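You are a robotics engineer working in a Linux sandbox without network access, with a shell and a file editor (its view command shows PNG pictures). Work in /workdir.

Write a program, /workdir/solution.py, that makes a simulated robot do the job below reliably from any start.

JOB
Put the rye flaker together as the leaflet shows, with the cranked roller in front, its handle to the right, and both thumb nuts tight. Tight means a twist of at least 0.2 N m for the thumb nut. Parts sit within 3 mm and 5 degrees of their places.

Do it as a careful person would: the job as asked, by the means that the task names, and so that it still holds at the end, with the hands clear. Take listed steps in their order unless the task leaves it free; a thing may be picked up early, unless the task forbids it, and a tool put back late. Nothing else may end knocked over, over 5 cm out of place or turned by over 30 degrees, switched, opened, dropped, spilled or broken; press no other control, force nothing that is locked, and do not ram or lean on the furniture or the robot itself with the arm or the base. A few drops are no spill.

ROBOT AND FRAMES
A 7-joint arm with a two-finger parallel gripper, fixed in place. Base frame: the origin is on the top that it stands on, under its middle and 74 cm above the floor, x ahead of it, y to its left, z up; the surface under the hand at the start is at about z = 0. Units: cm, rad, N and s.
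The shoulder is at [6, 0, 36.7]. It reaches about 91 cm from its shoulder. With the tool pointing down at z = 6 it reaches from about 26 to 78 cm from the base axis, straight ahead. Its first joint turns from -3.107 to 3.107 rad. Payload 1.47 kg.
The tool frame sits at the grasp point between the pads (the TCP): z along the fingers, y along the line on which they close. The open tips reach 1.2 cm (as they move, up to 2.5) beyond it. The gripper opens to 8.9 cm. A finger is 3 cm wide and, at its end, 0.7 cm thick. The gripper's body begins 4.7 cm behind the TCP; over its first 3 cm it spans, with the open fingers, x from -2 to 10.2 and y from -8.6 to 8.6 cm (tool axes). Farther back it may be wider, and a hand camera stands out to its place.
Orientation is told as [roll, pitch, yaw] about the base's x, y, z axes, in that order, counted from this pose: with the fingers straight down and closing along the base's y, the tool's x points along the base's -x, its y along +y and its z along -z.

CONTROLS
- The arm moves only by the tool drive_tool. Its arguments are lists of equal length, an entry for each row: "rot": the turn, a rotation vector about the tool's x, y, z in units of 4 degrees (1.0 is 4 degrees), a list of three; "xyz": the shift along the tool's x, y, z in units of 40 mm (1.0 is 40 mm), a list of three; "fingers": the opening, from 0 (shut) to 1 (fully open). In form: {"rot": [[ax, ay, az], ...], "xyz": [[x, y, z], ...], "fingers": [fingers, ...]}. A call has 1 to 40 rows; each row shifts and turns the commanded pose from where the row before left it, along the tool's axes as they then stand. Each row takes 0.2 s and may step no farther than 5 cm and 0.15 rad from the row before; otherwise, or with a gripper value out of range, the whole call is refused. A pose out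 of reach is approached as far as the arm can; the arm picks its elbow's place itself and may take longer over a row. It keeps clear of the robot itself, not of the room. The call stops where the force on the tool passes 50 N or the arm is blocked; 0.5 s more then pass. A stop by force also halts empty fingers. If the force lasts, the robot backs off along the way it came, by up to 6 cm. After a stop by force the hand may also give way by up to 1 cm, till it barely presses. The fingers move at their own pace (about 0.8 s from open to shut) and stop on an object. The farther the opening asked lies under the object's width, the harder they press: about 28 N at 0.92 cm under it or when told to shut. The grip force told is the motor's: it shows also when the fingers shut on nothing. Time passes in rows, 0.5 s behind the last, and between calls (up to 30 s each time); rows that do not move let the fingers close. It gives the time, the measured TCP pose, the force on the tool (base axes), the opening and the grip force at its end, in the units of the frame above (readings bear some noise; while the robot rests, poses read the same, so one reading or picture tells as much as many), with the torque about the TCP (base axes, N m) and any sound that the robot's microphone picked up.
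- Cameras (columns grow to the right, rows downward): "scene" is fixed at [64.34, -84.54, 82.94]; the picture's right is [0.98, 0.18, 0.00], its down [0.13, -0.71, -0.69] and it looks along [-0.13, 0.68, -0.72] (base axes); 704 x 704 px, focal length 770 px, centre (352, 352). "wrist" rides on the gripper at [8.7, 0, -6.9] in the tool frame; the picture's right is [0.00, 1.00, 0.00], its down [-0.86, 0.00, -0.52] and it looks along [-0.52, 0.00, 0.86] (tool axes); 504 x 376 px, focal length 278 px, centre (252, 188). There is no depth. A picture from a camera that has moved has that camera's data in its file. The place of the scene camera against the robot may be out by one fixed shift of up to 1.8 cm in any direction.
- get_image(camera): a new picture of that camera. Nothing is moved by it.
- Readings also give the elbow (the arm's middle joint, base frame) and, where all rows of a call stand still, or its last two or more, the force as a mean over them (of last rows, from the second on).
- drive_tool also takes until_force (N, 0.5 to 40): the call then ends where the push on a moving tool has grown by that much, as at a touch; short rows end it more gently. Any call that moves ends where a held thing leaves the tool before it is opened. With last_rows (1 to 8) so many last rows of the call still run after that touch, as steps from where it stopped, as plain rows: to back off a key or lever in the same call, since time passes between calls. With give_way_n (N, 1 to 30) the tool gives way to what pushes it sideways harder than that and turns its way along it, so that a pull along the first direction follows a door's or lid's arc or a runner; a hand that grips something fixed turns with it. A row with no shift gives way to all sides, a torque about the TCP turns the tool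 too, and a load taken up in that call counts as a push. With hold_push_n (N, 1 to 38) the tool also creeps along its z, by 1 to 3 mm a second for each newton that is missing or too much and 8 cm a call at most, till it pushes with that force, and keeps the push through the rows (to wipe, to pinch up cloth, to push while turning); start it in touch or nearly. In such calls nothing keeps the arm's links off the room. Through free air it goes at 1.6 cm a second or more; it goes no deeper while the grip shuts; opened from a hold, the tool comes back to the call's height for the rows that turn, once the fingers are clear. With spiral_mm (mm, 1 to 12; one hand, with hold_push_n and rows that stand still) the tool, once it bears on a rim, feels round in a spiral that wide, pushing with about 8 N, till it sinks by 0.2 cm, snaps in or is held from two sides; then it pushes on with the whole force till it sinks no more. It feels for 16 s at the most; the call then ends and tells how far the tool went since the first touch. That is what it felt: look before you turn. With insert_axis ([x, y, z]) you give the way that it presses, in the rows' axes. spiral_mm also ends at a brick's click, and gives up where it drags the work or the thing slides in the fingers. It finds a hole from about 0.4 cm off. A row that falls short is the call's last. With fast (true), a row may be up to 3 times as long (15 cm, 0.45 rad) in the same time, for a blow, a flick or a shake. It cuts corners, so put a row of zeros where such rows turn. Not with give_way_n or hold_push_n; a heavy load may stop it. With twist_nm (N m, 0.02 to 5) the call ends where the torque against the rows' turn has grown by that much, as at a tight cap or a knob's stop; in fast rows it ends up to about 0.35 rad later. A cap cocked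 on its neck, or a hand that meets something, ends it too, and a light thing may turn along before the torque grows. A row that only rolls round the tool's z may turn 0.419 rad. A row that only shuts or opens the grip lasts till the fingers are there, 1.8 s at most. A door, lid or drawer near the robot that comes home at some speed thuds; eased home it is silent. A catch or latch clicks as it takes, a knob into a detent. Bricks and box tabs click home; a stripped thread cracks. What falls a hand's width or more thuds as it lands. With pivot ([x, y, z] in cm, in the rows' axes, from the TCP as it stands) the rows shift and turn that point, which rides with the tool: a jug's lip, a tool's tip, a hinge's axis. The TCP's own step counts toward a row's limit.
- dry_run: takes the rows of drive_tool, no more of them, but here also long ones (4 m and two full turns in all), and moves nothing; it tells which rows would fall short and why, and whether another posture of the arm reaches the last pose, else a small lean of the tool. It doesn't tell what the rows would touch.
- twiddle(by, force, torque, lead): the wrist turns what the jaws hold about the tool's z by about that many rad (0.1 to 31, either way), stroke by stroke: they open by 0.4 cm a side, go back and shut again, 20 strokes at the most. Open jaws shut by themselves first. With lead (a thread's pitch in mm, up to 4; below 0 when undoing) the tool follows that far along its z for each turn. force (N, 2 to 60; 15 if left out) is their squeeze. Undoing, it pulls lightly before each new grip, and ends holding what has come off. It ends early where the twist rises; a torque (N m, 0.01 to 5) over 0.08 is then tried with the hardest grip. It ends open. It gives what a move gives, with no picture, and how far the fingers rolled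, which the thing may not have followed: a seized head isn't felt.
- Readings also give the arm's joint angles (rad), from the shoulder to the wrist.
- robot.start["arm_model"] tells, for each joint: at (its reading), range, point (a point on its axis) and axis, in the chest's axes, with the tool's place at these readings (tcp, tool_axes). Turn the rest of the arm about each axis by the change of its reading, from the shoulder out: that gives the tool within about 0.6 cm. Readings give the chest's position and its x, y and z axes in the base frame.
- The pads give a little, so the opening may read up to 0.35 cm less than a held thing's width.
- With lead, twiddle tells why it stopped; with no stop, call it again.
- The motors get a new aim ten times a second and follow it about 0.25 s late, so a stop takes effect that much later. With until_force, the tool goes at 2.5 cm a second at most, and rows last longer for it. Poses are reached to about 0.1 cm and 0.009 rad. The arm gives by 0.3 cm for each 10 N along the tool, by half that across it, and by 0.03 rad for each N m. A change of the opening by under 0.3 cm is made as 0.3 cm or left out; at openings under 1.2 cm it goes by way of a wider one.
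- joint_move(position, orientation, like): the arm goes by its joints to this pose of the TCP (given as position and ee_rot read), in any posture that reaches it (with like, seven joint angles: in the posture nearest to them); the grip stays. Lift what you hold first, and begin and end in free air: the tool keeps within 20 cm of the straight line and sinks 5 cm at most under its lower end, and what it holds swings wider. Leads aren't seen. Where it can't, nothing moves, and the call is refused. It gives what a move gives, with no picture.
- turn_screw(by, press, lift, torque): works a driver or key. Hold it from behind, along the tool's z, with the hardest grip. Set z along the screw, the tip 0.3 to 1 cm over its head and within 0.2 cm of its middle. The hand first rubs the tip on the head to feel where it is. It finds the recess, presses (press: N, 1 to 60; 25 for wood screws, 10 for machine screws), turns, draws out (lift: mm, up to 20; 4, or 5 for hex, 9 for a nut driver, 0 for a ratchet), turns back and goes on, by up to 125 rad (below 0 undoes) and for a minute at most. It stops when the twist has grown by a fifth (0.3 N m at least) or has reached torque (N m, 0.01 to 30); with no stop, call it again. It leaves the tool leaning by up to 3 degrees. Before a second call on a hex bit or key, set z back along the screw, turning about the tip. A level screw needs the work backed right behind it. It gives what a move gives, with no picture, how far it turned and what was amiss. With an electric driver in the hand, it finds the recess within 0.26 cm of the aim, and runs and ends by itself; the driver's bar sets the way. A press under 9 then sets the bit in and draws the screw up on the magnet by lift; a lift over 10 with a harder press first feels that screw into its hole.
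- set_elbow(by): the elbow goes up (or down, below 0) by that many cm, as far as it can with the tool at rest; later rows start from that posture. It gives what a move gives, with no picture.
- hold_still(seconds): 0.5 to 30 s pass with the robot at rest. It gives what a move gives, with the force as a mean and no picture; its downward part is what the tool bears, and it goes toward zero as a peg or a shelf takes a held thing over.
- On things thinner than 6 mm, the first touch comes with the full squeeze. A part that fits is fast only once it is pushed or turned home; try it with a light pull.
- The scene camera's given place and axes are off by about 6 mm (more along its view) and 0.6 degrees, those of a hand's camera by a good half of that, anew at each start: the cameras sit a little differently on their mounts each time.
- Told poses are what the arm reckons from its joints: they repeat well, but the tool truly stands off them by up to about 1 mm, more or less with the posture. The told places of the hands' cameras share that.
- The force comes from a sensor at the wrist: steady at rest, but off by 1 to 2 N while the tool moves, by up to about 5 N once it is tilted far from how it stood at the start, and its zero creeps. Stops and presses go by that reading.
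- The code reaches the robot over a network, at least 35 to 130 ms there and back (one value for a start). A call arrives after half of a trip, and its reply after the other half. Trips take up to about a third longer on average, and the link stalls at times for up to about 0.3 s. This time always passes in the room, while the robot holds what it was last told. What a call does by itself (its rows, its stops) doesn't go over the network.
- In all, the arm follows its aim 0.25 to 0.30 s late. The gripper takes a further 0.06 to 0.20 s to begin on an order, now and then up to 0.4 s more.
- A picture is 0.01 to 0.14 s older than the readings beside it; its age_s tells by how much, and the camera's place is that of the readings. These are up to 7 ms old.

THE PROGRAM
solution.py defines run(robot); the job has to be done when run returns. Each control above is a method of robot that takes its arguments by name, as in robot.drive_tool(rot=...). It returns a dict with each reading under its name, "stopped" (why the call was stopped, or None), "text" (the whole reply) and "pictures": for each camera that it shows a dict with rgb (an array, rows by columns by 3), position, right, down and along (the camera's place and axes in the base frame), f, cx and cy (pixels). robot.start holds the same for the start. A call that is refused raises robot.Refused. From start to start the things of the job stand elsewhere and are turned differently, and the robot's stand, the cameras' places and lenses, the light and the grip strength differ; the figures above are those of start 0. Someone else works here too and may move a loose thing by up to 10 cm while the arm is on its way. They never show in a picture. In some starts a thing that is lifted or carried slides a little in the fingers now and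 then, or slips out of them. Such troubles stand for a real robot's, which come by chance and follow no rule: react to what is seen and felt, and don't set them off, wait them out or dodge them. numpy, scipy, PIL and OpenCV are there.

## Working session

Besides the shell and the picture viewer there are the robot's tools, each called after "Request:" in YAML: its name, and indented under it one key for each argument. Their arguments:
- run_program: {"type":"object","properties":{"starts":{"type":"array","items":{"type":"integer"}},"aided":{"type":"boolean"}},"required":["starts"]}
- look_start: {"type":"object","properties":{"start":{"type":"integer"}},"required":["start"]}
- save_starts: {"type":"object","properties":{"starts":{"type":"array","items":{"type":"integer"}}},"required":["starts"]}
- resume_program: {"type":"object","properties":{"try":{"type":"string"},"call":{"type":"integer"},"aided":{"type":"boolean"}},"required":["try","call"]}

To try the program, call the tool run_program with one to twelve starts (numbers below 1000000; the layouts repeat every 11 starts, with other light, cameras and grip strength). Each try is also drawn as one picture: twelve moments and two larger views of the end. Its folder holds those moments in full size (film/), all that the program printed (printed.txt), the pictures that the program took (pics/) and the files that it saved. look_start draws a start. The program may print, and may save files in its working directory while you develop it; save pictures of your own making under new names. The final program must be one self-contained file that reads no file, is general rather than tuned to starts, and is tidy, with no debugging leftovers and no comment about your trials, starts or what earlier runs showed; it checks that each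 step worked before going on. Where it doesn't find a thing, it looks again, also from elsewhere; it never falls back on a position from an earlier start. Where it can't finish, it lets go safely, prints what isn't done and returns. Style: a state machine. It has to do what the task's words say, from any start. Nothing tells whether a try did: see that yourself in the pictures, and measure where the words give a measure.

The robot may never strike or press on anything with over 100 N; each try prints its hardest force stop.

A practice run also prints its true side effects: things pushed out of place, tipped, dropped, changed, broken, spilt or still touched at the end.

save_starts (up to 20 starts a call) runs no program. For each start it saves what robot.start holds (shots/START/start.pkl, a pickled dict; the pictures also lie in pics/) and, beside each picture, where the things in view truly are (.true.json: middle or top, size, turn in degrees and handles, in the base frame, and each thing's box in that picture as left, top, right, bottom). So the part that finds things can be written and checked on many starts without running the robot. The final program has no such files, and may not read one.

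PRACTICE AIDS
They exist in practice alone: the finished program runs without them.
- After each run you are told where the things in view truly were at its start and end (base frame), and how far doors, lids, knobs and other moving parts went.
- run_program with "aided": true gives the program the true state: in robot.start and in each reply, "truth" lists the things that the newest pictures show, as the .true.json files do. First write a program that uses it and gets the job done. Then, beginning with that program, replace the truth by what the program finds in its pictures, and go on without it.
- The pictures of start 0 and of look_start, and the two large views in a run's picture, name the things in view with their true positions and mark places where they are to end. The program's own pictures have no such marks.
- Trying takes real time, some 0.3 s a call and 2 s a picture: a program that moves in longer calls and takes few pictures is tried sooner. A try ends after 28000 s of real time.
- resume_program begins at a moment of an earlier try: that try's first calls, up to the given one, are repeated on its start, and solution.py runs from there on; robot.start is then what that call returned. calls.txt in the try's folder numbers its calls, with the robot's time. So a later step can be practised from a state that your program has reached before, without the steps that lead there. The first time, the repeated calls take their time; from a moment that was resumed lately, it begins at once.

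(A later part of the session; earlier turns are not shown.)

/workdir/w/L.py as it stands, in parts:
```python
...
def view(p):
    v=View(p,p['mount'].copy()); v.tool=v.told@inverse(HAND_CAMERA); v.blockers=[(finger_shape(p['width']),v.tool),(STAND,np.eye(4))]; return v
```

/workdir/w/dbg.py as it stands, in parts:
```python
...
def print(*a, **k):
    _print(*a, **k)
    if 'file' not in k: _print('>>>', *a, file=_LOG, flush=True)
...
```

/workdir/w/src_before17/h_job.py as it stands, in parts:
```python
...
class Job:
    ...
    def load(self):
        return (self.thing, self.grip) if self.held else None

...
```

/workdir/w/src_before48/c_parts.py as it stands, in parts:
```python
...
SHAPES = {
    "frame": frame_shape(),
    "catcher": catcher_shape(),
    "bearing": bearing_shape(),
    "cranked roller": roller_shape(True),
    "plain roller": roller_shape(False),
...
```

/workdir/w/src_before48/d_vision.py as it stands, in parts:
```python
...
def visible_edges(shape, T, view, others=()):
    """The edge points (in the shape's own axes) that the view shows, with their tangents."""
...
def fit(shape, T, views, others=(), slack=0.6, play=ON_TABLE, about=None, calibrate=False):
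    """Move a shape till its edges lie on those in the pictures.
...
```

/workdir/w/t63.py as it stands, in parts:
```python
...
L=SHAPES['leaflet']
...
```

```bash
cd /workdir; r=048_start81; grep -n ">>> \|^== find" runs/$r/log.txt; n=$(grep -n "panel is not where" runs/$r/log.txt | head -1 | cut -d: -f1); sed -n "$((n-14)),$((n+40))p" runs/$r/log.txt | grep -v "SWEEP\|fit None" | cut -c1-260;  n=$(grep -n "hopper has left" runs/$r/log.txt | head -1 | cut -d: -f1); sed -n "$((n-8)),$((n+260))p" runs/$r/log.txt | grep -v "SWEEP\|fit \|picture" | cut -c1-330
```

```text
105:== find None None
243:>>> trouble: the catcher has left the fingers
249:== find catcher catcher
852:>>> trouble: the panel is not where it was
858:== find panel panel
1347:>>> trouble: the hopper has left the fingers
1352:== find hopper hopper
1427:>>> trouble: a straight move fell short
1436:>>> trouble: a straight move fell short
1445:>>> trouble: a straight move fell short
1454:>>> trouble: a straight move fell short
1474:>>> trouble: the arm would not swing there
1673:>>> the flaker is together
    fit keeper score 0.50 d [ 0.07  0.05 -0.09] r [ 0.39 -0.07 -0.82]
    fit keeper score 0.44 d [ 0.08 -0.08 -0.25] r [-0.18  0.17 -0.69]
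    in_seat keeper True 
== plan panel keeper
    grip tilt 0 w 0.4 cost 0.00 park False at [68.93 12.76  0.47]
== reach panel panel
328 drive 1  t 553.1 [56.58  7.33 19.35] F [-1.   0.3 -0.1] w 2.49 0.0 q   
329 joint 0  t 556.1 [68.89 12.86 14.08] F [-0.9  0.4  0.1] w 2.49 0.0 q [ 0.2  0.8  0.   1.4 -0.   0.9 -0.3]  
330 picture 75
    among holder 0.42 [69.41  9.84 -0.  ] up 1.00
    fit holder score 0.13 d [-0.02 -0.09  0.  ] r [ 0.   -0.   -0.21]
    measure holder False [0. 0. 0.] 0.0 
    measure panel False [0. 0. 0.] 0.0 
>>> trouble: the panel is not where it was
== recover panel panel
331 drive 1  t 559.0 [68.93 12.71 13.96] F [-1.3  0.2  0.1] w 2.49 0.0 q   
332 drive 15 {'until_force': 10.0} t 562.6 [68.92 12.75 21.09] F [-1.1  0.3  0. ] w 2.49 0.0 q   
== plan panel panel
    grip tilt 0 w 0.4 cost 0.00 park False at [68.93 12.76  0.47]
== find panel panel
333 drive 1  t 564.2 [68.94 12.75 21.04] F [-1.   0.4  0. ] w 8.85 0.1 q   
334 joint 0  t 565.4 [73.09 13.63 26.26] F [-0.7  0.3  0.1] w 8.85 0.0 q [ 0.2  0.7 -0.   1.2  0.   1.1 -0. ]  
335 picture 76
336 drive 1  t 566.3 [73.12 13.62 26.31] F [-0.9  0.1  0. ] w 8.85 0.1 q   
337 joint 0  t 569.0 [69.67  8.55 26.31] F [-0.8  0.1  0.1] w 8.85 0.1 q [ 0.2  0.7 -0.   1.3 -0.1  1.2  1.6]  
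338 picture 77
339 drive 1  t 569.9 [69.66  8.56 26.35] F [-0.8  0.3  0. ] w 8.85 0.1 q   
340 joint 0  t 574.4 [67.99 16.92 26.29] F [-0.8  0.2  0.1] w 8.85 0.0 q [ 0.2  0.7  0.1  1.3  0.1  1.2 -1.6]  
341 picture 78
    among holder 0.63 [68.56 11.17 -0.02] up 1.00
342 drive 1  t 577.2 [67.99 16.91 26.29] F [-0.8  0.2  0.1] w 8.85 0.1 q   
343 joint 0  t 580.9 [70.22  9.72 21.66] F [-0.9  0.1  0.2] w 8.85 0.1 q [ 0.2  0.7 -0.   1.4 -0.1  1.   0.9]  
344 picture 79
345 drive 1  t 581.8 [70.23  9.69 21.68] F [-0.9  0.  -0.1] w 8.85 0.0 q   
346 joint 0  t 584.8 [69.58 13.12 21.66] F [-0.8  0.5  0. ] w 8.85 0.2 q [ 0.2  0.7  0.   1.4  0.1  1.  -0.9]  
347 picture 80
    among holder 0.63 [68.53 11.17 -0.02] up 1.00
    fit panel score 0.54 d [-0.15 -0.02 -0.01] r [-2.13 -0.37 -3.33]
    fit panel score 0.50 d [-0.19 -0.   -0.01] r [-0.   -0.   -0.05]
    fit panel score 0.50 d [ 0.68 -0.03 -0.1 ] r [-0.32  1.14 -0.29]
    fit panel score 0.40 d [ 0.36  0.   -0.01] r [-0.    0.   -0.06]
    fit panel score 0.43 d [ 0.1  -0.03 -0.07] r [-0.27 -0.38 -0.27]
    fit panel score 0.44 d [ 0.09 -0.01 -0.01] r [-0.   -0.    0.01]
    fit panel score 0.30 d [ 0.26 -0.02 -0.1 ] r [-0.25  0.71 -0.13]
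    fit panel score 0.29 d [ 0.09  0.   -0.01] r [-0.    0.   -0.02]
    fit panel score 0.36 d [-0.06 -0.05 -0.06] r [-0.37 -0.94 -0.29]
    fit panel score 0.36 d [-0.08 -0.01 -0.  ] r [ 0.   -0.   -0.04]
    fit panel score 0.27 d [-0.04  0.02 -0.1 ] r [ 0.14 -0.08 -0.1 ]
    fit panel score 0.27 d [ 0.   -0.   -0.01] r [ 0.    0.   -0.01]
536 drive 2  t 1115.8 [ 20.9  -17.73   7.27] F [ 0.   0.4 -0.2] w 5.61 28.3 q   
538 drive 3  t 1117.2 [ 20.85 -17.8    9.47] F [-0.1  0.5 -1.5] w 5.61 28.2 q   
== carry hopper hopper
539 drive 4  t 1119.1 [ 20.81 -17.73  17.47] F [-0.1  0.2 -1.2] w 5.61 27.6 q   
540 joint 0  t 1120.7 [ 43.16 -10.43  22.46] F [ 2.5  6.9 -0.3] w 4.29 0.0 q [-0.3  0.1 -0.   2.2  0.1  1.2  0.3] the held thing left the tool; the commanded pose is now the measured one 
>>> trouble: the hopper has left the fingers
== recover hopper hopper
541 drive 1  t 1122.4 [ 42.73 -11.76  22.48] F [ 0.1  0.4 -0.2] w 6.39 0.1 q   
== plan hopper hopper
    grip tilt 20 w 5.5 cost 1.05 park False at [ 20.64 -17.52  -0.  ]
== find hopper hopper
542 drive 1  t 1123.7 [ 42.73 -11.76  22.48] F [ 0.1  0.2 -0.2] w 8.88 0.0 q   
543 joint 0  t 1125.0 [ 47.28 -11.54  26.32] F [-0.2  0.3  0.1] w 8.88 0.0 q [-0.3 -0.1  0.   2.4  0.   0.8 -0. ]  
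545 drive 1  t 1126.0 [ 47.26 -11.58  26.33] F [-0.2  0.2 -0.2] w 8.88 0.1 q   
546 joint 0  t 1128.6 [ 41.88 -14.55  26.3 ] F [ 0.1  0.4 -0.3] w 8.88 0.1 q [-0.4 -0.2  0.   2.4 -0.1  0.9  1.6]  
548 drive 1  t 1129.5 [ 41.9  -14.54  26.3 ] F [ 0.   0.3 -0.2] w 8.88 0.0 q   
549 joint 0  t 1134.0 [44.2  -6.3  26.39] F [ 0.1  0.2 -0.2] w 8.88 0.2 q [-0.1 -0.2 -0.1  2.4  0.1  0.9 -1.6]  
    among hopper 0.71 [ 31.83 -22.2    1.45] up 0.25
551 drive 1  t 1140.0 [44.18 -6.3  26.3 ] F [-0.1  0.2 -0.3] w 8.88 0.1 q   
552 joint 0  t 1143.8 [ 29.77 -21.6   23.03] F [-0.1  0.4 -0.2] w 8.88 0.0 q [-0.7 -0.4  0.1  2.8 -0.1  0.7  0.9]  
554 drive 1  t 1144.6 [ 29.77 -21.58  23.02] F [ 0.   0.4 -0.2] w 8.88 0.0 q   
555 joint 0  t 1147.7 [ 32.02 -18.84  22.95] F [-0.3  0.6 -0.1] w 8.88 0.1 q [-0.6 -0.4 -0.1  2.8  0.1  0.7 -0.9]  
    among hopper 0.70 [ 31.77 -22.25   1.44] up 0.25
   cpu 14.8
    leaflet [63.73 -7.74] -133 | frame [53.65  4.15] 48 | rest [ 43.98 -15.66] 44 | cranked roller [55.17  2.8 ] 48 | plain roller [52.09  5.51] 48 | plate [53.63  4.15] 48 | bearing [56.54  7.45] 48 | bearing [50.73  0.85] 48 | keeper [56.54  7.45] 48 | keeper [50.72  0.85] 48 | nut [54.47 -2.6 ] 48 | nut [52.77 10.9 ] 108 | ca
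== plan hopper hopper
   cpu 4.7
    grip tilt 20 w 4.4 cost 4.07 park True at [ 31.7  -22.3    1.36]
== reach hopper hopper
557 drive 1  t 1162.8 [ 32.02 -18.85  22.96] F [-0.4  0.6  0. ] w 6.39 0.0 q   
558 joint 0  t 1165.0 [ 33.35 -24.41  11.47] F [-0.1  0.6  0. ] w 6.39 0.1 q [-0.7  0.3 -0.   2.3  0.1  0.9  0.2]  
559 drive 2  t 1166.0 [ 33.39 -24.38   9.54] F [ 0.   0.4 -0.1] w 6.39 0.1 q   
    measure hopper True [-0.13  0.15 -0.04] 1.6 
== take hopper hopper
561 drive 1  t 1167.0 [ 32.94 -24.02   8.03] F [-0.3  0.3  0. ] w 6.39 0.1 q   
562 drive 3 {'until_force': 5.0} t 1168.2 [ 32.65 -23.63   6.66] F [ 0.1  0.2 -0.1] w 6.39 0.0 q   
564 drive 8 {'until_force': 5.0} t 1170.6 [ 31.82 -22.44   2.91] F [ 0.   0.2 -0.1] w 6.39 0.1 q   
565 drive 1  t 1171.8 [ 31.81 -22.45   2.9 ] F [-0.2 -0.3  0.3] w 4.41 27.8 q   
566 drive 2  t 1172.8 [ 31.81 -22.45   2.9 ] F [-0.2 -0.4  0.1] w 4.41 28.5 q   
568 drive 3  t 1174.1 [ 31.77 -22.4    5.1 ] F [-0.1  0.1 -1. ] w 4.41 27.9 q   
== park hopper hopper
569 drive 4  t 1177.2 [ 31.74 -22.41  12.12] F [-0.3  0.1 -1.5] w 4.41 27.8 q   
570 joint 0  t 1178.3 [ 30.53 -32.51  12.1 ] F [-0.3  0.2 -0.7] w 4.41 27.9 q [-1.   0.4 -0.   2.1  0.1  1.   0.1]  
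571 drive 3  t 1179.6 [ 30.48 -32.53   8.04] F [-0.2  0.3 -0.8] w 4.41 27.6 q   
572 drive 3  t 1180.8 [ 30.48 -32.52   8.05] F [-0.2  0.2 -0.8] w 4.41 27.4 q   
    hold  
574 drive 3  t 1182.7 [ 30.62 -32.6    6.5 ] F [-0.2  0.3 -1.1] w 4.41 28.6 q   
575 drive 11 {'until_force': 4.0} t 1185.7 [ 30.61 -32.57   2.92] F [0.  0.5 0.1] w 4.41 27.7 q  stopped in row 11: the force on the tool changed by as much as was asked; the commanded po 
576 drive 1  t 1186.7 [ 30.6  -32.56   2.92] F [-0.1  0.5  0.1] w 5.31 0.0 q   
577 drive 1  t 1187.5 [ 30.6  -32.56   2.92] F [-0.1  0.5  0. ] w 5.31 0.0 q   
578 drive 7  t 1189.5 [ 30.59 -32.54   9.98] F [-0.3  0.2 -0.2] w 5.31 0.0 q   
== plan hopper hopper
    grip tilt 59 w 0.1 cost 6.14 park True at [ 30.38 -32.2    1.45]
== reach hopper hopper
579 drive 1  t 1192.0 [ 30.57 -32.53   9.96] F [-0.2  0.2 -0.4] w 2.13 0.0 q   
580 drive 1  t 1193.1 [ 30.5  -32.53  11.97] F [0.  0.4 0.4] w 2.13 0.0 q   
581 joint 0  t 1195.1 [ 48.04 -19.6   17.28] F [-0.1  0.5 -0.4] w 2.13 0.0 q [-0.2  0.1 -0.   2.6  0.9 -0.  -0.1]  
582 joint 0  t 1197.0 [ 30.66 -16.92  29.1 ] F [-0.4  0.3 -0.1] w 2.13 0.0 q [ 0.4 -0.1  0.   3.   1.7 -1.1 -0.3]  
583 drive 4  t 1199.8 [ 30.72 -16.98  21.14] F [-0.5  0.2 -0.1] w 2.13 0.1 q   
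584 drive 2  t 1200.6 [ 30.62 -16.93  21.08] F [-0.3  0.1  0. ] w 2.13 0.0 q   {'out of reach, approached as far as the arm can': "row 1 (row 1: the arm would meet the robot's body; short by 1.3 cm and 0.0 rad)"}
    SHORT from [ 2.39 -0.69 -2.25  3.01  1.23 -1.65  0.13] [ 30.69 -16.96  21.11] to [ 28.69 -16.96  19.11] [ 0.35 -0.79 -0.5 ] now [ 2.39 -0.69 -2.25  3.01  1.23 -1.65  0.14] [ 30.62 -16.93  21.08] time: 1200.6 | position: [30.62, -16.93, 21.08] | ee_rot: [-0.005, 1.045, 1.977] | ft_force: [-0.3, 0.1, 0.0] | ft_torque: [-0.03, 
>>> trouble: a straight move fell short
== recover hopper hopper
585 drive 1  t 1201.4 [ 30.62 -16.93  21.09] F [-0.4  0.3  0. ] w 2.13 0.1 q   
== plan hopper hopper
    grip tilt 59 w 0.1 cost 6.14 park True at [ 30.38 -32.2    1.45]
== reach hopper hopper
586 drive 1  t 1203.4 [ 30.62 -16.93  21.09] F [-0.4  0.1 -0.1] w 2.13 0.1 q   
587 drive 3  t 1204.8 [ 30.64 -16.94  22.72] F [-0.4  0.   0. ] w 2.13 0.0 q   {'out of reach, approached as far as the arm can': "row 2 (row 2: the arm would meet the robot's body; short by 2.9 cm and 0.0 rad)"}
    SHORT from [ 2.39 -0.69 -2.25  3.01  1.23 -1.65  0.14] [ 30.62 -16.93  21.08] to [ 30.62 -16.93  27.08] [ 0.35 -0.79 -0.5 ] now [ 2.31 -0.6  -2.13  3.03  1.3  -1.58  0.08] [ 30.64 -16.94  22.72] time: 1204.8 | position: [30.64, -16.94, 22.72] | ee_rot: [-0.005, 1.045, 1.977] | ft_force: [-0.4, 0.0, 0.0] | ft_torque: [-0.02, 
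>>> trouble: a straight move fell short
== recover hopper hopper
588 drive 1  t 1205.6 [ 30.65 -16.93  22.69] F [-0.5  0.   0. ] w 2.13 0.1 q   
== plan hopper hopper
    grip tilt 59 w 0.1 cost 6.14 park True at [ 30.38 -32.2    1.45]
== reach hopper hopper
589 drive 1  t 1207.5 [ 30.65 -16.93  22.7 ] F [-0.4  0.1 -0.1] w 2.13 0.0 q   
590 drive 3  t 1208.6 [ 30.65 -16.93  22.7 ] F [-0.4  0.1  0. ] w 2.13 0.1 q   {'out of reach, approached as far as the arm can': "row 1 (row 1: the arm would meet the robot's body; short by 1.5 cm and 0.0 rad)"}
    SHORT from [ 2.31 -0.6  -2.13  3.03  1.3  -1.59  0.08] [ 30.64 -16.94  22.72] to [ 30.64 -16.94  28.72] [ 0.35 -0.79 -0.5 ] now [ 2.31 -0.6  -2.13  3.03  1.3  -1.58  0.08] [ 30.65 -16.93  22.7 ] time: 1208.6 | position: [30.65, -16.93, 22.7] | ee_rot: [-0.005, 1.045, 1.977] | ft_force: [-0.4, 0.1, 0.0] | ft_torque: [-0.04, -
>>> trouble: a straight move fell short
== recover hopper hopper
591 drive 1  t 1209.5 [ 30.65 -16.93  22.7 ] F [-0.5  0.1 -0.1] w 2.13 0.1 q   
== plan hopper hopper
    grip tilt 59 w 0.1 cost 6.14 park True at [ 30.38 -32.2    1.45]
== reach hopper hopper
592 drive 1  t 1211.5 [ 30.65 -16.93  22.7 ] F [-0.5  0.2 -0.1] w 2.13 0.0 q   
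593 drive 3  t 1212.6 [ 30.65 -16.93  22.7 ] F [-0.4  0.1 -0.1] w 2.13 0.2 q   {'out of reach, approached as far as the arm can': "row 1 (row 1: the arm would meet the robot's body; short by 1.5 cm and 0.0 rad)"}
    SHORT from [ 2.31 -0.6  -2.13  3.03  1.3  -1.58  0.08] [ 30.65 -16.93  22.7 ] to [ 30.65 -16.93  28.7 ] [ 0.35 -0.79 -0.5 ] now [ 2.31 -0.6  -2.13  3.03  1.3  -1.58  0.08] [ 30.65 -16.93  22.7 ] time: 1212.6 | position: [30.65, -16.93, 22.7] | ee_rot: [-0.005, 1.045, 1.977] | ft_force: [-0.4, 0.1, -0.1] | ft_torque: [-0.04, 
>>> trouble: a straight move fell short
== recover hopper hopper
594 drive 1  t 1213.4 [ 30.65 -16.93  22.7 ] F [-0.4  0.1 -0.2] w 2.13 0.0 q   
595 drive 7  t 1214.2 [ 30.65 -16.93  22.7 ] F [-0.4  0.  -0.1] w 2.13 0.1 q   {'out of reach, approached as far as the arm can': "row 1 (row 1: the arm would meet the robot's body; short by 0.7 cm and 0.0 rad)"}
    SHORT from [ 2.32 -0.6  -2.13  3.03  1.3  -1.59  0.08] [ 30.65 -16.93  22.7 ] to [ 30.65 -16.93  36.  ] [ 0.35 -0.79 -0.5 ] now [ 2.31 -0.6  -2.13  3.03  1.3  -1.58  0.08] [ 30.65 -16.93  22.7 ] time: 1214.2 | position: [30.65, -16.93, 22.7] | ee_rot: [-0.005, 1.045, 1.977] | ft_force: [-0.4, 0.0, -0.1] | ft_torque: [-0.04, 
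596 drive 8  t 1216.4 [ 36.96 -22.01  36.02] F [-0.4  0.1 -0.1] w 2.13 0.1 q   
597 joint 0  t 1218.1 [ 36.91 -21.98  36.01] F [-0.3  0.2 -0.1] w 2.13 0.0 q [ 2.1  0.4 -2.1  2.7  1.9 -0.6 -0. ]  
598 set_e 0 {'by': 20.0} t 1219.4 [ 36.92 -21.99  35.98] F [-0.3  0.1 -0.3] w 2.13 0.0 q [ 2.5  0.2 -2.5  2.7  1.7 -0.8  0.1]  {'out of reach, approached as far as the arm can': 'row 1'}
== plan hopper hopper
    grip tilt 59 w 0.1 cost 6.14 park True at [ 30.38 -32.2    1.45]
== reach hopper hopper
599 drive 1  t 1221.4 [ 36.93 -21.99  36.  ] F [-0.3  0.1 -0.2] w 2.13 0.0 q   
600 joint 0  t 1225.7 [ 39.9  -17.59  39.6 ] F [-0.3  0.   0.3] w 2.13 0.1 q [ 1.9  1.5 -2.   3.  -1.  -0.1  2.7]  
601 joint_move REFUSED it found no way there; nothing moved
602 joint 0  t 1227.9 [ 36.54 -21.76  14.45] F [-0.3  0.1 -0.1] w 2.13 0.1 q [ 1.2  1.2 -1.   3.   0.2 -0.6  1.7]  
603 joint_move REFUSED it found no way there; nothing moved
604 joint_move REFUSED it found no way there; nothing moved
605 joint 0  t 1229.2 [ 34.43 -20.96  11.45] F [-0.3  0.2  0.2] w 2.13 0.0 q [ 1.   1.2 -0.8  3.   0.5 -0.7  1.5]  
606 joint_move REFUSED it found no way there; nothing moved
>>> trouble: the arm would not swing there
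== recover hopper hopper
607 drive 1  t 1230.1 [ 34.45 -20.98  11.47] F [-0.3  0.1  0.3] w 2.13 0.0 q   
608 drive 15 {'until_force': 10.0} t 1234.3 [ 31.91 -15.62  15.27] F [-0.4  0.  -0.1] w 2.13 0.2 q   
== plan hopper hopper
   cpu 6.4
    grip tilt 10 w 4.4 cost 3.52 park True at [ 30.38 -32.2    1.45]
== reach hopper hopper
609 drive 1  t 1241.9 [ 31.89 -15.63  15.27] F [-0.5  0.  -0.1] w 6.45 0.0 q   
610 drive 12  t 1245.3 [ 31.93 -15.62  15.26] F [-0.3  0.1  0. ] w 6.45 0.1 q   
611 joint 0  t 1247.8 [ 31.64 -25.62  18.36] F [-0.2  0.3  0.1] w 6.45 0.1 q [ 1.3  0.3 -2.   2.7  0.1  0.6  0.5]  
612 joint 0  t 1249.8 [ 29.27 -30.67  14.23] F [-0.1  0.3  0.2] w 6.45 0.1 q [ 0.2  0.3 -1.   2.5  0.   0.6  0.3]  
613 joint 0  t 1251.9 [ 30.91 -33.45  11.62] F [-0.3  0.3 -0.2] w 6.45 0.1 q [-1.   0.3  0.   2.3  0.   0.7  0.2]  
614 drive 2  t 1253.0 [ 30.88 -33.39   9.61] F [-0.5  0.2  0.3] w 6.45 0.1 q   
    among hopper 0.60 [ 30.41 -32.12   1.44] up 0.25
    measure hopper True [ 0.03  0.08 -0.01] 0.2 
   cpu 5.6
== take hopper hopper
616 drive 1  t 1258.9 [ 30.94 -33.2    8.18] F [-0.3  0.2  0. ] w 6.45 0.1 q   
617 drive 3 {'until_force': 5.0} t 1260.1 [ 30.83 -32.93   6.68] F [-0.1  0.3  0.1] w 6.45 0.1 q   
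619 drive 9 {'until_force': 5.0} t 1262.7 [ 30.4  -32.24   2.7 ] F [-0.1  0.3  0.2] w 6.45 0.1 q   
620 drive 1  t 1264.1 [ 30.4  -32.23   2.7 ] F [0.1 0.3 0.3] w 4.41 27.9 q   
621 drive 2  t 1265.1 [ 30.4  -32.23   2.7 ] F [0.  0.2 0.2] w 4.41 27.5 q   
623 drive 3  t 1266.5 [ 30.48 -32.23   4.91] F [-0.1  0.1 -1. ] w 4.41 27.9 q   
== park hopper hopper
624 drive 4  t 1270.5 [ 30.47 -32.21  12.98] F [-0.2  0.1 -1. ] w 4.41 28.0 q   
625 joint 0  t 1271.5 [ 30.21 -37.36  11.66] F [-0.4  0.  -1.1] w 4.41 28.4 q [-1.   0.4 -0.   2.2  0.1  0.8  0.2]  
626 drive 3  t 1272.7 [ 30.22 -37.28   7.7 ] F [ 0.   0.1 -1. ] w 4.41 27.3 q   
627 drive 3  t 1273.9 [ 30.22 -37.28   7.72] F [-0.2 -0.1 -0.9] w 4.41 28.1 q   
    hold  
629 drive 3  t 1275.8 [ 30.26 -37.34   6.18] F [-0.2  0.3 -0.9] w 4.41 28.1 q   
630 drive 11 {'until_force': 4.0} t 1278.7 [ 30.25 -37.44   2.7 ] F [-0.2  0.7  0.6] w 4.41 27.9 q  stopped in row 11: the force on the tool changed by as much as was asked; the commanded po 
631 drive 1  t 1279.9 [ 30.24 -37.44   2.69] F [-0.3  0.3  0. ] w 5.31 0.1 q   
632 drive 1  t 1280.7 [ 30.24 -37.44   2.7 ] F [-0.3  0.3 -0.1] w 5.31 0.1 q   
633 drive 7  t 1282.7 [ 30.23 -37.38   9.69] F [-0.3  0.1 -0.3] w 5.31 0.0 q   
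   cpu 3.2
== plan hopper hopper
    grip tilt 38 w 0.1 cost 4.99 park True at [ 30.21 -37.27   1.45]
== reach hopper hopper
634 drive 1  t 1286.3 [ 30.23 -37.38   9.67] F [-0.5  0.3 -0.3] w 2.13 0.0 q   
635 drive 1  t 1287.5 [ 30.29 -37.34  11.68] F [-0.3  0.3 -0.1] w 2.13 0.1 q   
636 joint 0  t 1289.1 [ 39.36 -27.7   12.08] F [-0.5  0.2 -0.1] w 2.13 0.1 q [-0.6  0.2 -0.   2.6  0.6  0.1  0. ]  
637 joint 0  t 1290.7 [ 30.11 -24.09  17.37] F [-0.3  0.1 -0.2] w 2.13 0.2 q [-0.2  0.1  0.   3.   1.1 -0.6 -0.1]  
638 drive 5  t 1292.3 [ 30.06 -24.09   9.34] F [-0.3  0.2  0. ] w 2.13 0.0 q   
    among hopper 0.69 [ 30.27 -37.23   1.44] up 0.25
    measure hopper True [ 0.07  0.04 -0.01] 0.2 
   cpu 3.8
== take hopper hopper
640 drive 1  t 1296.5 [ 30.62 -24.97   8.16] F [-0.5  0.  -0.2] w 2.13 0.0 q   
641 drive 4 {'until_force': 5.0} t 1297.9 [ 30.95 -25.78   6.92] F [-0.2  0.3  0.1] w 2.13 0.0 q   
643 drive 8 {'until_force': 5.0} t 1300.2 [ 31.69 -28.27   3.83] F [-0.5  0.2  0. ] w 2.13 0.1 q   
644 drive 1  t 1301.4 [ 31.74 -28.15   3.81] F [-0.3  0.   0.2] w 0.27 25.3 q   
645 drive 2  t 1302.5 [ 31.74 -28.15   3.81] F [-0.5  0.5  0.1] w 0.27 25.0 q   
647 drive 3  t 1303.8 [ 31.7 -28.1   6. ] F [-0.5  0.1 -1.2] w 0.27 24.4 q   
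== park hopper hopper
648 drive 10  t 1307.7 [ 31.69 -28.07  25.96] F [-0.6  0.  -1.2] w 0.27 25.2 q   
649 joint_move REFUSED it found no way there; nothing moved
650 joint 0  t 1309.1 [ 43.77 -33.81  26.06] F [-0.7  0.3 -0.9] w 0.27 24.8 q [-0.2  0.  -0.3  2.4  1.5 -0.1 -0.7]  
651 joint 0  t 1310.5 [ 49.04 -37.12  23.98] F [-0.5  0.1 -0.9] w 0.27 25.1 q [-0.7  0.2 -0.1  2.2  1.1  0.4 -0.2]  
652 joint 0  t 1312.7 [ 33.85 -40.28  17.38] F [-0.2  0.3 -0.8] w 0.33 25.1 q [-1.3  0.6  0.1  1.7  0.4  1.3  0.6]  
653 drive 3  t 1313.9 [ 33.89 -40.24  13.38] F [-0.3  0.2 -1.1] w 0.33 25.1 q   
654 drive 3  t 1315.1 [ 33.88 -40.25  13.4 ] F [-0.3  0.1 -0.9] w 0.33 25.0 q   
    hold  
656 drive 3  t 1317.1 [ 33.97 -40.4   11.91] F [-0.3  0.4 -0.9] w 0.33 25.3 q   
657 drive 11 {'until_force': 4.0} t 1320.0 [ 34.03 -40.42   8.37] F [-0.3  0.8  0.2] w 0.27 24.5 q  stopped in row 11: the force on the tool changed by as much as was asked; the commanded po 
658 drive 1  t 1321.0 [ 34.03 -40.42   8.37] F [-0.2  0.4 -0.1] w 1.29 0.1 q   
659 drive 1  t 1321.8 [ 34.02 -40.42   8.36] F [-0.2  0.4  0.1] w 1.29 0.0 q   
660 drive 7  t 1323.8 [ 33.96 -40.42  15.39] F [-0.1  0.3 -0.1] w 1.29 0.0 q   
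== plan hopper hopper
    grip tilt 0 w 5.5 cost 0.00 park False at [ 29.99 -38.     0.  ]
== reach hopper hopper
661 drive 1  t 1325.5 [ 33.96 -40.43  15.37] F [-0.2  0.3 -0.1] w 7.59 0.0 q   
662 joint 0  t 1327.9 [ 29.96 -38.02  13.89] F [-0.2  0.3 -0.2] w 7.59 0.1 q [-1.   0.3 -0.   2.3  0.   0.6 -0.6]  
    among hopper 0.55 [ 29.47 -37.86   0.  ] up 1.00
    measure hopper True [ 0.11 -0.15 -0.  ] 0.1 
   cpu 3.3
== take hopper hopper
664 drive 1  t 1331.8 [ 30.2  -38.16  12.38] F [-0.1  0.4  0. ] w 7.59 0.0 q   
665 drive 3 {'until_force': 5.0} t 1333.0 [ 30.17 -38.16  10.84] F [-0.3  0.4  0. ] w 7.59 0.0 q   
667 drive 8 {'until_force': 5.0} t 1335.4 [ 30.14 -38.17   6.82] F [-0.3  0.2  0.1] w 7.59 0.1 q   
668 drive 1  t 1336.6 [ 30.14 -38.17   6.82] F [-0.3  0.3  0.3] w 5.61 28.0 q   
669 drive 2  t 1337.6 [ 30.15 -38.17   6.82] F [-0.5  0.3  0.2] w 5.61 28.4 q   
671 drive 3  t 1339.0 [ 30.15 -38.14   9.14] F [-0.2  0.4 -1.2] w 5.61 27.9 q   
== carry hopper hopper
672 drive 4  t 1340.6 [ 30.17 -38.15  17.09] F [-0.3  0.3 -1.1] w 5.61 28.2 q   
673 joint 0  t 1343.2 [53.59  4.19 26.07] F [-0.3  0.2 -1.3] w 5.61 27.6 q [ 0.   0.1  0.1  2.1 -0.   0.9  0.8]  
674 drive 3  t 1344.4 [53.6   4.16 22.04] F [-0.3  0.5 -1.3] w 5.61 28.1 q   
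== align hopper hopper
675 drive 3  t 1345.6 [53.6   4.16 22.06] F [-0.4  0.5 -1.1] w 5.61 27.8 q   
    hold  
    frame True [53.65  4.15 -0.04] 48.61 
677 drive 3  t 1348.6 [53.63  4.12 21.73] F [-0.5  0.6 -1.3] w 5.61 27.7 q   
```

```bash
cd /workdir; grep -n "picture" runs/048_start81/log.txt | awk -F: '($1>840 && $1<870) || ($1>1330 && $1<1380)'; python3 - <<'EOF'
exec(open('/workdir/w/L.py').read())
sh=load('048_start81/')
# where the rest and the holder really stand in each picture
for i,p in enumerate(sh):
    v=view(p); line=''
    for kind in ('rest','holder'):
        if kind in dict(p['things']):
            T=dict(p['things'])[kind]; others=[(SHAPES[k],U) for k,U in p['things'] if k!=kind]
            n=len(visible_edges(SHAPES[kind],T,v,others)[0])
            if n>250: line+=' %s %.2f'%(kind,fit(SHAPES[kind],T,[v],others,0.4)[1])
    if line: print(i,p['tag'],line)
EOF
```

```text
847:330 picture 75
862:335 picture 76
866:338 picture 77
1335:533 picture 112
1340:537 picture 113
1356:544 picture 114
1360:547 picture 115
1364:550 picture 116
1369:553 picture 117
1373:556 picture 118
16 58 reach  holder 0.54
19 73 find  holder 0.17
20 76 find  holder 0.33
21 79 find  rest 0.76 holder 0.25
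22 82 find  holder 0.19
23 85 find  holder 0.20
31 127 align  holder 0.15
33 143 push  holder 0.21
34 147 check  holder 0.15
38 165 align  rest 0.68
47 203 reach  rest 0.69
48 206 take  rest 0.62
49 210 take  rest 0.68
53 230 reach  rest 0.71
54 233 take  rest 0.73
55 237 take  rest 0.77
56 243 align  rest 0.68 holder 0.30
57 245 align  rest 0.75 holder 0.24
58 251 check  rest 0.73 holder 0.25
62 269 align  rest 0.72
63 271 align  rest 0.73
64 279 check  rest 0.73
75 330 reach  holder 0.14
81 350 reach  holder 0.73
82 353 take  holder 0.71
83 357 take  holder 0.64
87 382 reach  holder 0.86
88 385 take  holder 0.90
89 389 take  holder 0.88
90 395 align  holder 0.87
91 397 align  holder 0.91
92 405 check  holder 0.88
102 447 align  rest 0.70
103 449 align  rest 0.71
104 476 check  rest 0.80
108 493 align  holder 0.86
109 495 align  holder 0.84
110 527 check  rest 0.67 holder 0.87
114 544 find  rest 0.25
115 547 find  rest 0.07
116 550 find  rest 0.10
117 553 find  rest 0.09
119 560 reach  rest 0.02
130 655 park  rest 0.19
134 676 align  rest 0.06 holder 0.90
135 678 align  rest 0.06 holder 0.87
136 684 check  rest 0.11 holder 0.83
137 687 inspect  rest 0.12 holder 0.83
138 690 inspect  rest 0.11 holder 0.82
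```

```bash
cd /workdir; cat src/e_arm.py; sed -n '1,140p' src/g_plan.py
```

```text
# ---------------------------------------------------------------- the arm

BENT, STRETCHED = 0.75, 0.55  # the least bend of the elbow as a rule, and for a part that is out of reach otherwise


class Joints:
    """Forward and inverse kinematics from the arm's model."""

    def __init__(self, start):
        model, chest = start["arm_model"], np.array(start["chest position"])
        self.zero = np.array(model["at"])
        self.points = np.array(model["point"]) + chest
        self.axes = np.array(model["axis"]) / np.linalg.norm(model["axis"], axis=1, keepdims=True)
        self.tool = pose(model["tcp"] + chest, Rotation.from_matrix(np.array(model["tool_axes"]).T).as_matrix())
        self.shoulder = self.points[0]
        self.low, self.high = np.array(model["range"]).T + [[0.08], [-0.08]]
        self.low[1] = -0.6  # the elbow stays clear of the pole behind the arm
        self.low[3] = BENT

    def forward(self, q):
        """The tool's pose, and a point and the direction of each joint's axis."""
        R, t, points, axes = np.eye(3), np.zeros(3), np.empty((7, 3)), np.empty((7, 3))
        for i in range(7):
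            points[i], axes[i] = R @ self.points[i] + t, R @ self.axes[i]
            R = R @ turned(self.axes[i] * (q[i] - self.zero[i]))
            t = points[i] - R @ self.points[i]
        return pose(t, R) @ self.tool, points, axes

    def bearing(self, at):
        return np.arctan2(at[1] - self.shoulder[1], at[0] - self.shoulder[0])

    def radius(self, at):
        return np.hypot(at[0] - self.shoulder[0], at[1] - self.shoulder[1])

    @staticmethod
    def strain(q):
        """How far a posture is stretched, folded or twisted beyond what is easy."""
        if q is None:
            return np.inf
        excess = (1.1 - q[3], 3 * (q[3] - 2.6), abs(q[2]) - 0.3, q[5] - 1.2, abs(q[6]) - 2.6)
        return np.maximum(excess, 0).sum()

    def may_reach(self, T):
        wrist = T[:3, 3] - 24.7 * T[:3, 2]
        return np.linalg.norm(wrist - self.shoulder) < 72.0 and self.radius(wrist) > 14.2

    def solve(self, T, near=None):
        """Joint angles for a pose, with the elbow up and the wrist unwound; None if out of reach."""
        if not self.may_reach(T):
            return None
        if near is None:
            bearing = self.bearing(T[:3, 3])
            q = np.array([bearing, 0.4, 0, 2.0, 0, 0.7, wrap(bearing - yaw_of(T))])
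        else:
            q = np.array(near, float)
        for step in range(60):
            now, points, axes = self.forward(q)
            miss = np.r_[T[:3, 3] - now[:3, 3], 25 * cv2.Rodrigues(T[:3, :3] @ now[:3, :3].T)[0].ravel()]
            if step >= 8 and np.linalg.norm(miss) < 0.01:
                break
            J = np.hstack([np.cross(axes, now[:3, 3] - points), 25 * axes]).T
            if near is None:
                q[6] = wrap(q[6])
            beyond = q - np.clip(q, self.low + 0.08, self.high - 0.08)
            weight = (np.array([0, 0, 1, 0, 0.6, 0, 0]) + 60 * (beyond != 0)) * (step < 12)
            wish = np.where(beyond != 0, -beyond, -q)
            move = np.linalg.solve(J.T @ J + np.diag(weight + 0.3), J.T @ miss + weight * wish)
            q += move * min(1, 0.4 / (np.abs(move).max() + 1e-9))
        else:
            return None
        return q if np.all((q > self.low) & (q < self.high)) and abs(q[4]) < 2.0 else None

    def balls(self, q):
        """Centres of balls of 5.5 cm radius that cover the wrist and the forearm."""
        T, points, _ = self.forward(q)
        flange = placed(T, [(0, 0, -18.0), (0, 0, -22.0), (0, 0, -26.0)])
        return np.vstack([flange, np.linspace(points[5], points[3], 8)])


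def between(A, B, share):
    turn = turn_vector(A[:3, :3].T @ B[:3, :3])
    return pose(A[:3, 3] + share * (B[:3, 3] - A[:3, 3]), A[:3, :3] @ turned(share * turn))


class Arm:
    """Drives the robot and keeps track of the pose that it was last told."""

    def __init__(self, robot):
        self.robot = robot
        self.joints = Joints(robot.start)
        self.reading = robot.start
        self.aim = self.tool
        self.opening = FULL_OPEN

    @property
    def tool(self):
        turn = Rotation.from_euler("xyz", self.reading["ee_rot"]).as_matrix()
        return pose(self.reading["position"], turn) @ FINGERS_DOWN

    @property
    def q(self):
        return np.array(self.reading["joint angles"])

    @property
    def width(self):
        return self.reading["width"]

    @property
    def force(self):
        return np.array(self.reading["ft_force"])

    @property
    def let_go(self):
        """Whether the last call ended because a held thing left the fingers."""
        return "left" in (self.reading["stopped"] or "")

    def rows(self, poses):
        rot, xyz, last = [], [], self.aim
        for T in poses:
            step = inverse(last) @ T
            rot.append((np.degrees(turn_vector(step[:3, :3])) / 4).tolist())
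            xyz.append((step[:3, 3] / 4).tolist())
            last = T
        return {"rot": rot, "xyz": xyz, "fingers": [self.opening / FULL_OPEN] * len(rot)}

    def drive(self, poses, **options):
        """Run through these poses, a row each. False if the call was stopped."""
        for first in range(0, len(poses), 40):
            part, start = poses[first:first + 40], self.aim
            self.reading = self.robot.drive_tool(**self.rows(part), **options)
            self.aim = part[-1]
            if self.reading["stopped"]:
                self.aim = self.stopped_at(start, part[-1]) if "row's line" in self.reading["stopped"] else self.tool
                return False
        return True

    def stopped_at(self, start, end):
        way = end[:3, 3] - start[:3, 3]
        return between(start, end, way @ (self.tool[:3, 3] - start[:3, 3]) / max(way @ way, 1e-9))

    def line(self, T, speed=16.0, settle=0):
        """Go straight to a pose, starting and ending softly. False if it was not reached."""
        far, angle = gap(self.aim, T)
        count = int(np.ceil(PI / 2 * max(far / (0.2 * speed), angle / min(0.14, 0.01 * speed), 0.1)))
        shares = (1 - np.cos(np.arange(1, count + 1) * PI / count)) / 2
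        if not self.drive([between(self.aim, T, s) for s in shares] + [T] * settle):
            return False
        if gap(self.tool, T)[0] > 0.7:
            self.aim = self.tool
            return False
        return True

    def feel(self, T, force, speed=2.5):
        """Go straight toward a pose till the push has grown by this force. True on a touch."""
        count = int(np.ceil(max(gap(self.aim, T)[0] / (0.2 * speed), 1)))
        return not self.drive([between(self.aim, T, (k + 1) / count) for k in range(count)], until_force=force)

    def swing(self, T, q, halvings=3):
        """Go by the joints, in shorter pieces if the robot refuses. False if it does not get there."""
        angles = Rotation.from_matrix((T @ FINGERS_DOWN)[:3, :3]).as_euler("xyz")
        try:
            self.reading = self.robot.joint_move(position=T[:3, 3].tolist(), orientation=angles.tolist(),
                                                 like=q.tolist())
        except self.robot.Refused:
            half = (self.q + q) / 2
            pieces = ((self.joints.forward(half)[0], half), (T, q))
            return halvings > 0 and all(self.swing(*piece, halvings - 1) for piece in pieces)
        there = not self.reading["stopped"] and gap(self.tool, T)[0] < 0.7
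        self.aim = T if there else self.tool
        return there

    def unwind(self):
        """Turn the wrist to the middle of its range and bring the elbow up; the TCP stays in its place."""
        q = self.q * (1, 1, 1, 1, 1, 1, 0)
        self.swing(self.joints.forward(q)[0], q)
        with contextlib.suppress(self.robot.Refused):
            self.reading = self.robot.set_elbow(by=20.0)
        self.aim = self.tool

    def grip(self, opening):
        self.opening = float(np.clip(opening, 0, FULL_OPEN))
        self.drive([self.aim])

    def rest(self, rows=3):
        """Stand still; gives the mean force."""
        self.drive([self.aim] * rows)
        return self.force

    def roll(self, angle, **options):
        """Turn the tool about its z. False if the call was stopped."""
        count = int(abs(angle) / 0.14) + 1
        return self.drive([self.aim @ spin(2, angle * (k + 1) / count) for k in range(count)], **options)

    def run_down(self):
        """Turn a nut some turns down its thread, stroke by stroke."""
        self.reading = self.robot.twiddle(by=22.0, force=20.0, torque=MOST_TWIST, lead=NUT_PITCH)
        self.aim, self.opening = self.tool, self.width

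    def stroke(self, at, opening):
        """Grip a nut anew with the TCP at this place and turn it on. True if it bears a tight twist."""
        self.roll(-1.5 - self.q[6])
        self.line(tool_pose(at, yaw_of(self.aim @ FINGERS_DOWN)))
        self.grip(0.0)
        self.rest(2)
        self.roll(3.0, twist_nm=TIGHT)
        tight = "torque" in (self.reading["stopped"] or "")
        if tight:
            self.roll(0.4, twist_nm=MOST_TWIST)
        self.grip(opening)
        self.rest(1)
        return tight


# ---------------------------------------------------------------- planning grips and ways

APPROACH = 7.0  # the hand stops this far back from a grip to look
LIFT = 2.2  # a part is clear of its slot when lifted by this much
OVER_ALL = 31.0  # nothing on the table stands this high
OVERHANG = 7.0  # an unknown thing may reach this far past the patch of table that it hides
MODEL_ERROR = 0.6  # the arm's model may put the tool this far off its true place
SNUG = 0.12  # the least room that the fingers need
NARROW = 1.0  # in a tight spot they open by only this much more than a part's width
DEEP = 1.3  # and reach up to this far past the point that they pinch
STRADDLE = 2.8  # the opening that has the catcher's knob between the fingers
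OVER_PUSH = 0.3  # the push on the catcher is aimed this far past its seat
TURNED_DROP = 0.6  # a part that was turned over may be let go this high over the table
PITCHES = np.radians([0, 10, -10, 20, -20, 30, -30, 38, -38, 45, -45, 52, 60])
MOVES = [move for move in itertools.product((0, -1, 1), (0, -1, 1), (1, 0)) if any(move)]


class Grip:
    """A way to hold a thing: `hold` is the thing's pose in the tool's axes, `lie` how it is to be set down."""

    def __init__(self, hold, pinch, pitch, lie, turning):
        self.hold, self.width, self.lie = hold, pinch.width, lie
        self.drop = TURNED_DROP * turning
        self.cost = pinch.cost + 3.0 * abs(pitch)
        self.opening = min(self.width + 2.0, FULL_OPEN)
        self.loose = min(max(self.width + 0.9, 1.3), FULL_OPEN)
        self.place = None  # where it was planned to set the thing down
        self.topples = False  # the thing will not stay in that lie

    def tool(self, T):
        """The tool's pose when the thing has the pose T."""
        return T @ inverse(self.hold)


def grips(kind, T, lie, pitches=PITCHES, dearest=np.inf):
    """The ways to grip a thing at the pose T that is to be set down in this lie, the best liked first."""
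    found, up = [], T[:3, :3] @ lie[2, :3]
    turning = up[2] < 0.85
    for pinch, side, pitch in itertools.product([p for p in PINCHES[kind] if p.cost < dearest], SIDES, pitches):
        closing = side * T[:3, :3] @ roll_of(kind, T)[:3, :3].T @ pinch.closing
        if abs(closing[2]) > 0.5 or abs(closing @ up) > 0.05:
            continue
        tool = closing_along(closing, pitch)
        across, _, ahead = tool[:3, :3].T
        tip = placed(T, pinch.point) + pinch.past * ahead
        floor = (pinch.low + lie[2, 3] if lie[2, 2] > 0.9 else 0.15) - TURNED_DROP * turning
        tip += up * max(0, floor + 1.55 * abs(across @ up) - placed(lie @ inverse(T), tip)[2])
        tip[2] = max(tip[2], 0.15 + 1.55 * abs(across[2]) + (pinch.width / 2 + 1.8) * abs(closing[2]))
        if ahead @ up < -0.45:
            tool = shifted(tool, tip - tip_reach(pinch.width) * ahead)
            found.append(Grip(inverse(tool) @ T, pinch, np.arccos(min(-ahead[2], -ahead @ up, 1)), lie, turning))
    return sorted(found, key=lambda grip: grip.cost)


def closing_along(closing, pitch, at=(0, 0, 0)):
    """A tool pose with the fingers closing along this line."""
    return tool_pose(at, np.arctan2(-closing[0], closing[1]), pitch, np.arcsin(closing[2]))


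def backed(T, by):
    """The tool drawn back along its fingers."""
    return T @ pose((0, 0, -by))


def dense(poses, step=1.5):
    """The poses and others between them."""
    found = [poses[0]]
    for A, B in zip(poses, poses[1:]):
        count = int(np.ceil(max(gap(A, B)[0] / step, 1e-3)))
        found += [between(A, B, (k + 1) / count) for k in range(count)]
    return found


class Planner:
    def __init__(self, world):
        self.world, self.joints = world, world.joints
        self.barred = []  # tool poses that the robot would not go to
        self.snags = []  # tool poses at which something went wrong

    def posture(self, T, but=(), near=None):
        """Joint angles for a tool pose with the arm clear, or None."""
        if any(far < 2.0 and angle < 0.1 for far, angle in (gap(T, U) for U in self.barred)):
            return None
        q = self.joints.solve(T, near)
        return q if q is not None and self.world.arm_room(q, but) > 0.5 else None

    def followed(self, tools, but=()):
        """The arm's posture at the first of these tool poses, if it can go on through the rest."""
        first = q = self.posture(tools[0], but)
        for T in tools[1:]:
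            q = None if q is None else self.posture(T, but, q)
        return None if q is None else first

    # ------------------------------------------------------------ taking and putting

    def pick_cost(self, thing, T, grip, but=()):
        """What it costs to take a thing from the pose T with this grip; inf if it can't be done."""
        tool, skip = grip.tool(T), (thing, *but)
        tools = [backed(tool, APPROACH), tool, shifted(tool, LIFT * UP)]
        q = self.followed(tools, skip)
        if q is None or apart(finger_shape(grip.width + 0.6), tool, thing.shape, T, 1.0) < SNUG:
            return np.inf
        least = min(self.world.hand_room(U, grip.width, skip, 0.6) for U in tools[1:])
        for U in dense(tools[:2], 2.5):
            least = min(least, self.world.hand_room(U, grip.opening, skip, 0.6))
            if min(least, *(apart(s, U, thing.shape, T, 1.0) for s in (finger_shape(grip.opening), BODY))) < SNUG:
                return np.inf
        cramped = 1.5 * (0.6 - least) + 0.2 * (2.5 - self.world.room(BODY, tool, skip, 2.5))
        hidden = sum(self.world.hides(placed(U, HAND_CAMERA[:3, 3]), placed(T, thing.shape.middle), skip)
                     for U in tools[:2])
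        failed = sum(far < APPROACH + 1 and angle < 0.25 for far, angle in (gap(tool, U) for U in self.snags))
        return cramped + 0.7 * hidden + failed + self.joints.strain(q)

    def put_cost(self, thing, path, grip, carrier=None, but=()):
        """What it costs to lead a held thing along the path and let it go; inf if it can't be done."""
        world, skip, end = self.world, (thing, *but), grip.tool(path[-1])
        inside = (*skip, carrier, *world.riders(carrier)) if carrier else skip
        least = world.hand_room(end, grip.loose, skip, 0.5)
        for T in path[:0:-1] + dense(path, 2.5):
            least = min(least, world.hand_room(grip.tool(T), grip.width, skip, 0.5))
            if least < SNUG or world.room(thing.shape, T, inside, 0.5) < 0.4:
                return np.inf
        away = [end, shifted(end, APPROACH * UP)]
        q = self.followed([grip.tool(T) for T in path] + away[1:], skip)
        if q is None or min(world.hand_room(U, grip.loose, skip, 0.5) for U in dense(away, 2.5)) < SNUG:
            return np.inf
        return max(0.0, 0.5 - least) + max(0.0, abs(q[6]) - 2.5)

    def ways_in(self, thing, step, but=()):
        """The ways by which a part may go to its seat: a cost, and poses in the frame's axes."""
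        seat, ways = pose(step.seat), []
        if step.kind == "catcher":
            stops = [stop for stop in (-5.0, -6.0, -7.7) if self.shove(stop, (thing, *but), 0.45)]
            for start, stop in itertools.product((-11.9, -9.5, -7.7, -6.0, -5.0), stops):
                moves = ((0, start, 13.5), (0, start, 0.1), (0, stop, 0.1))
                if start <= stop:
                    ways.append((0.4 * (start + 11.9) - 0.3 * (stop + 5.0), [shifted(seat, by) for by in moves]))
        else:
```

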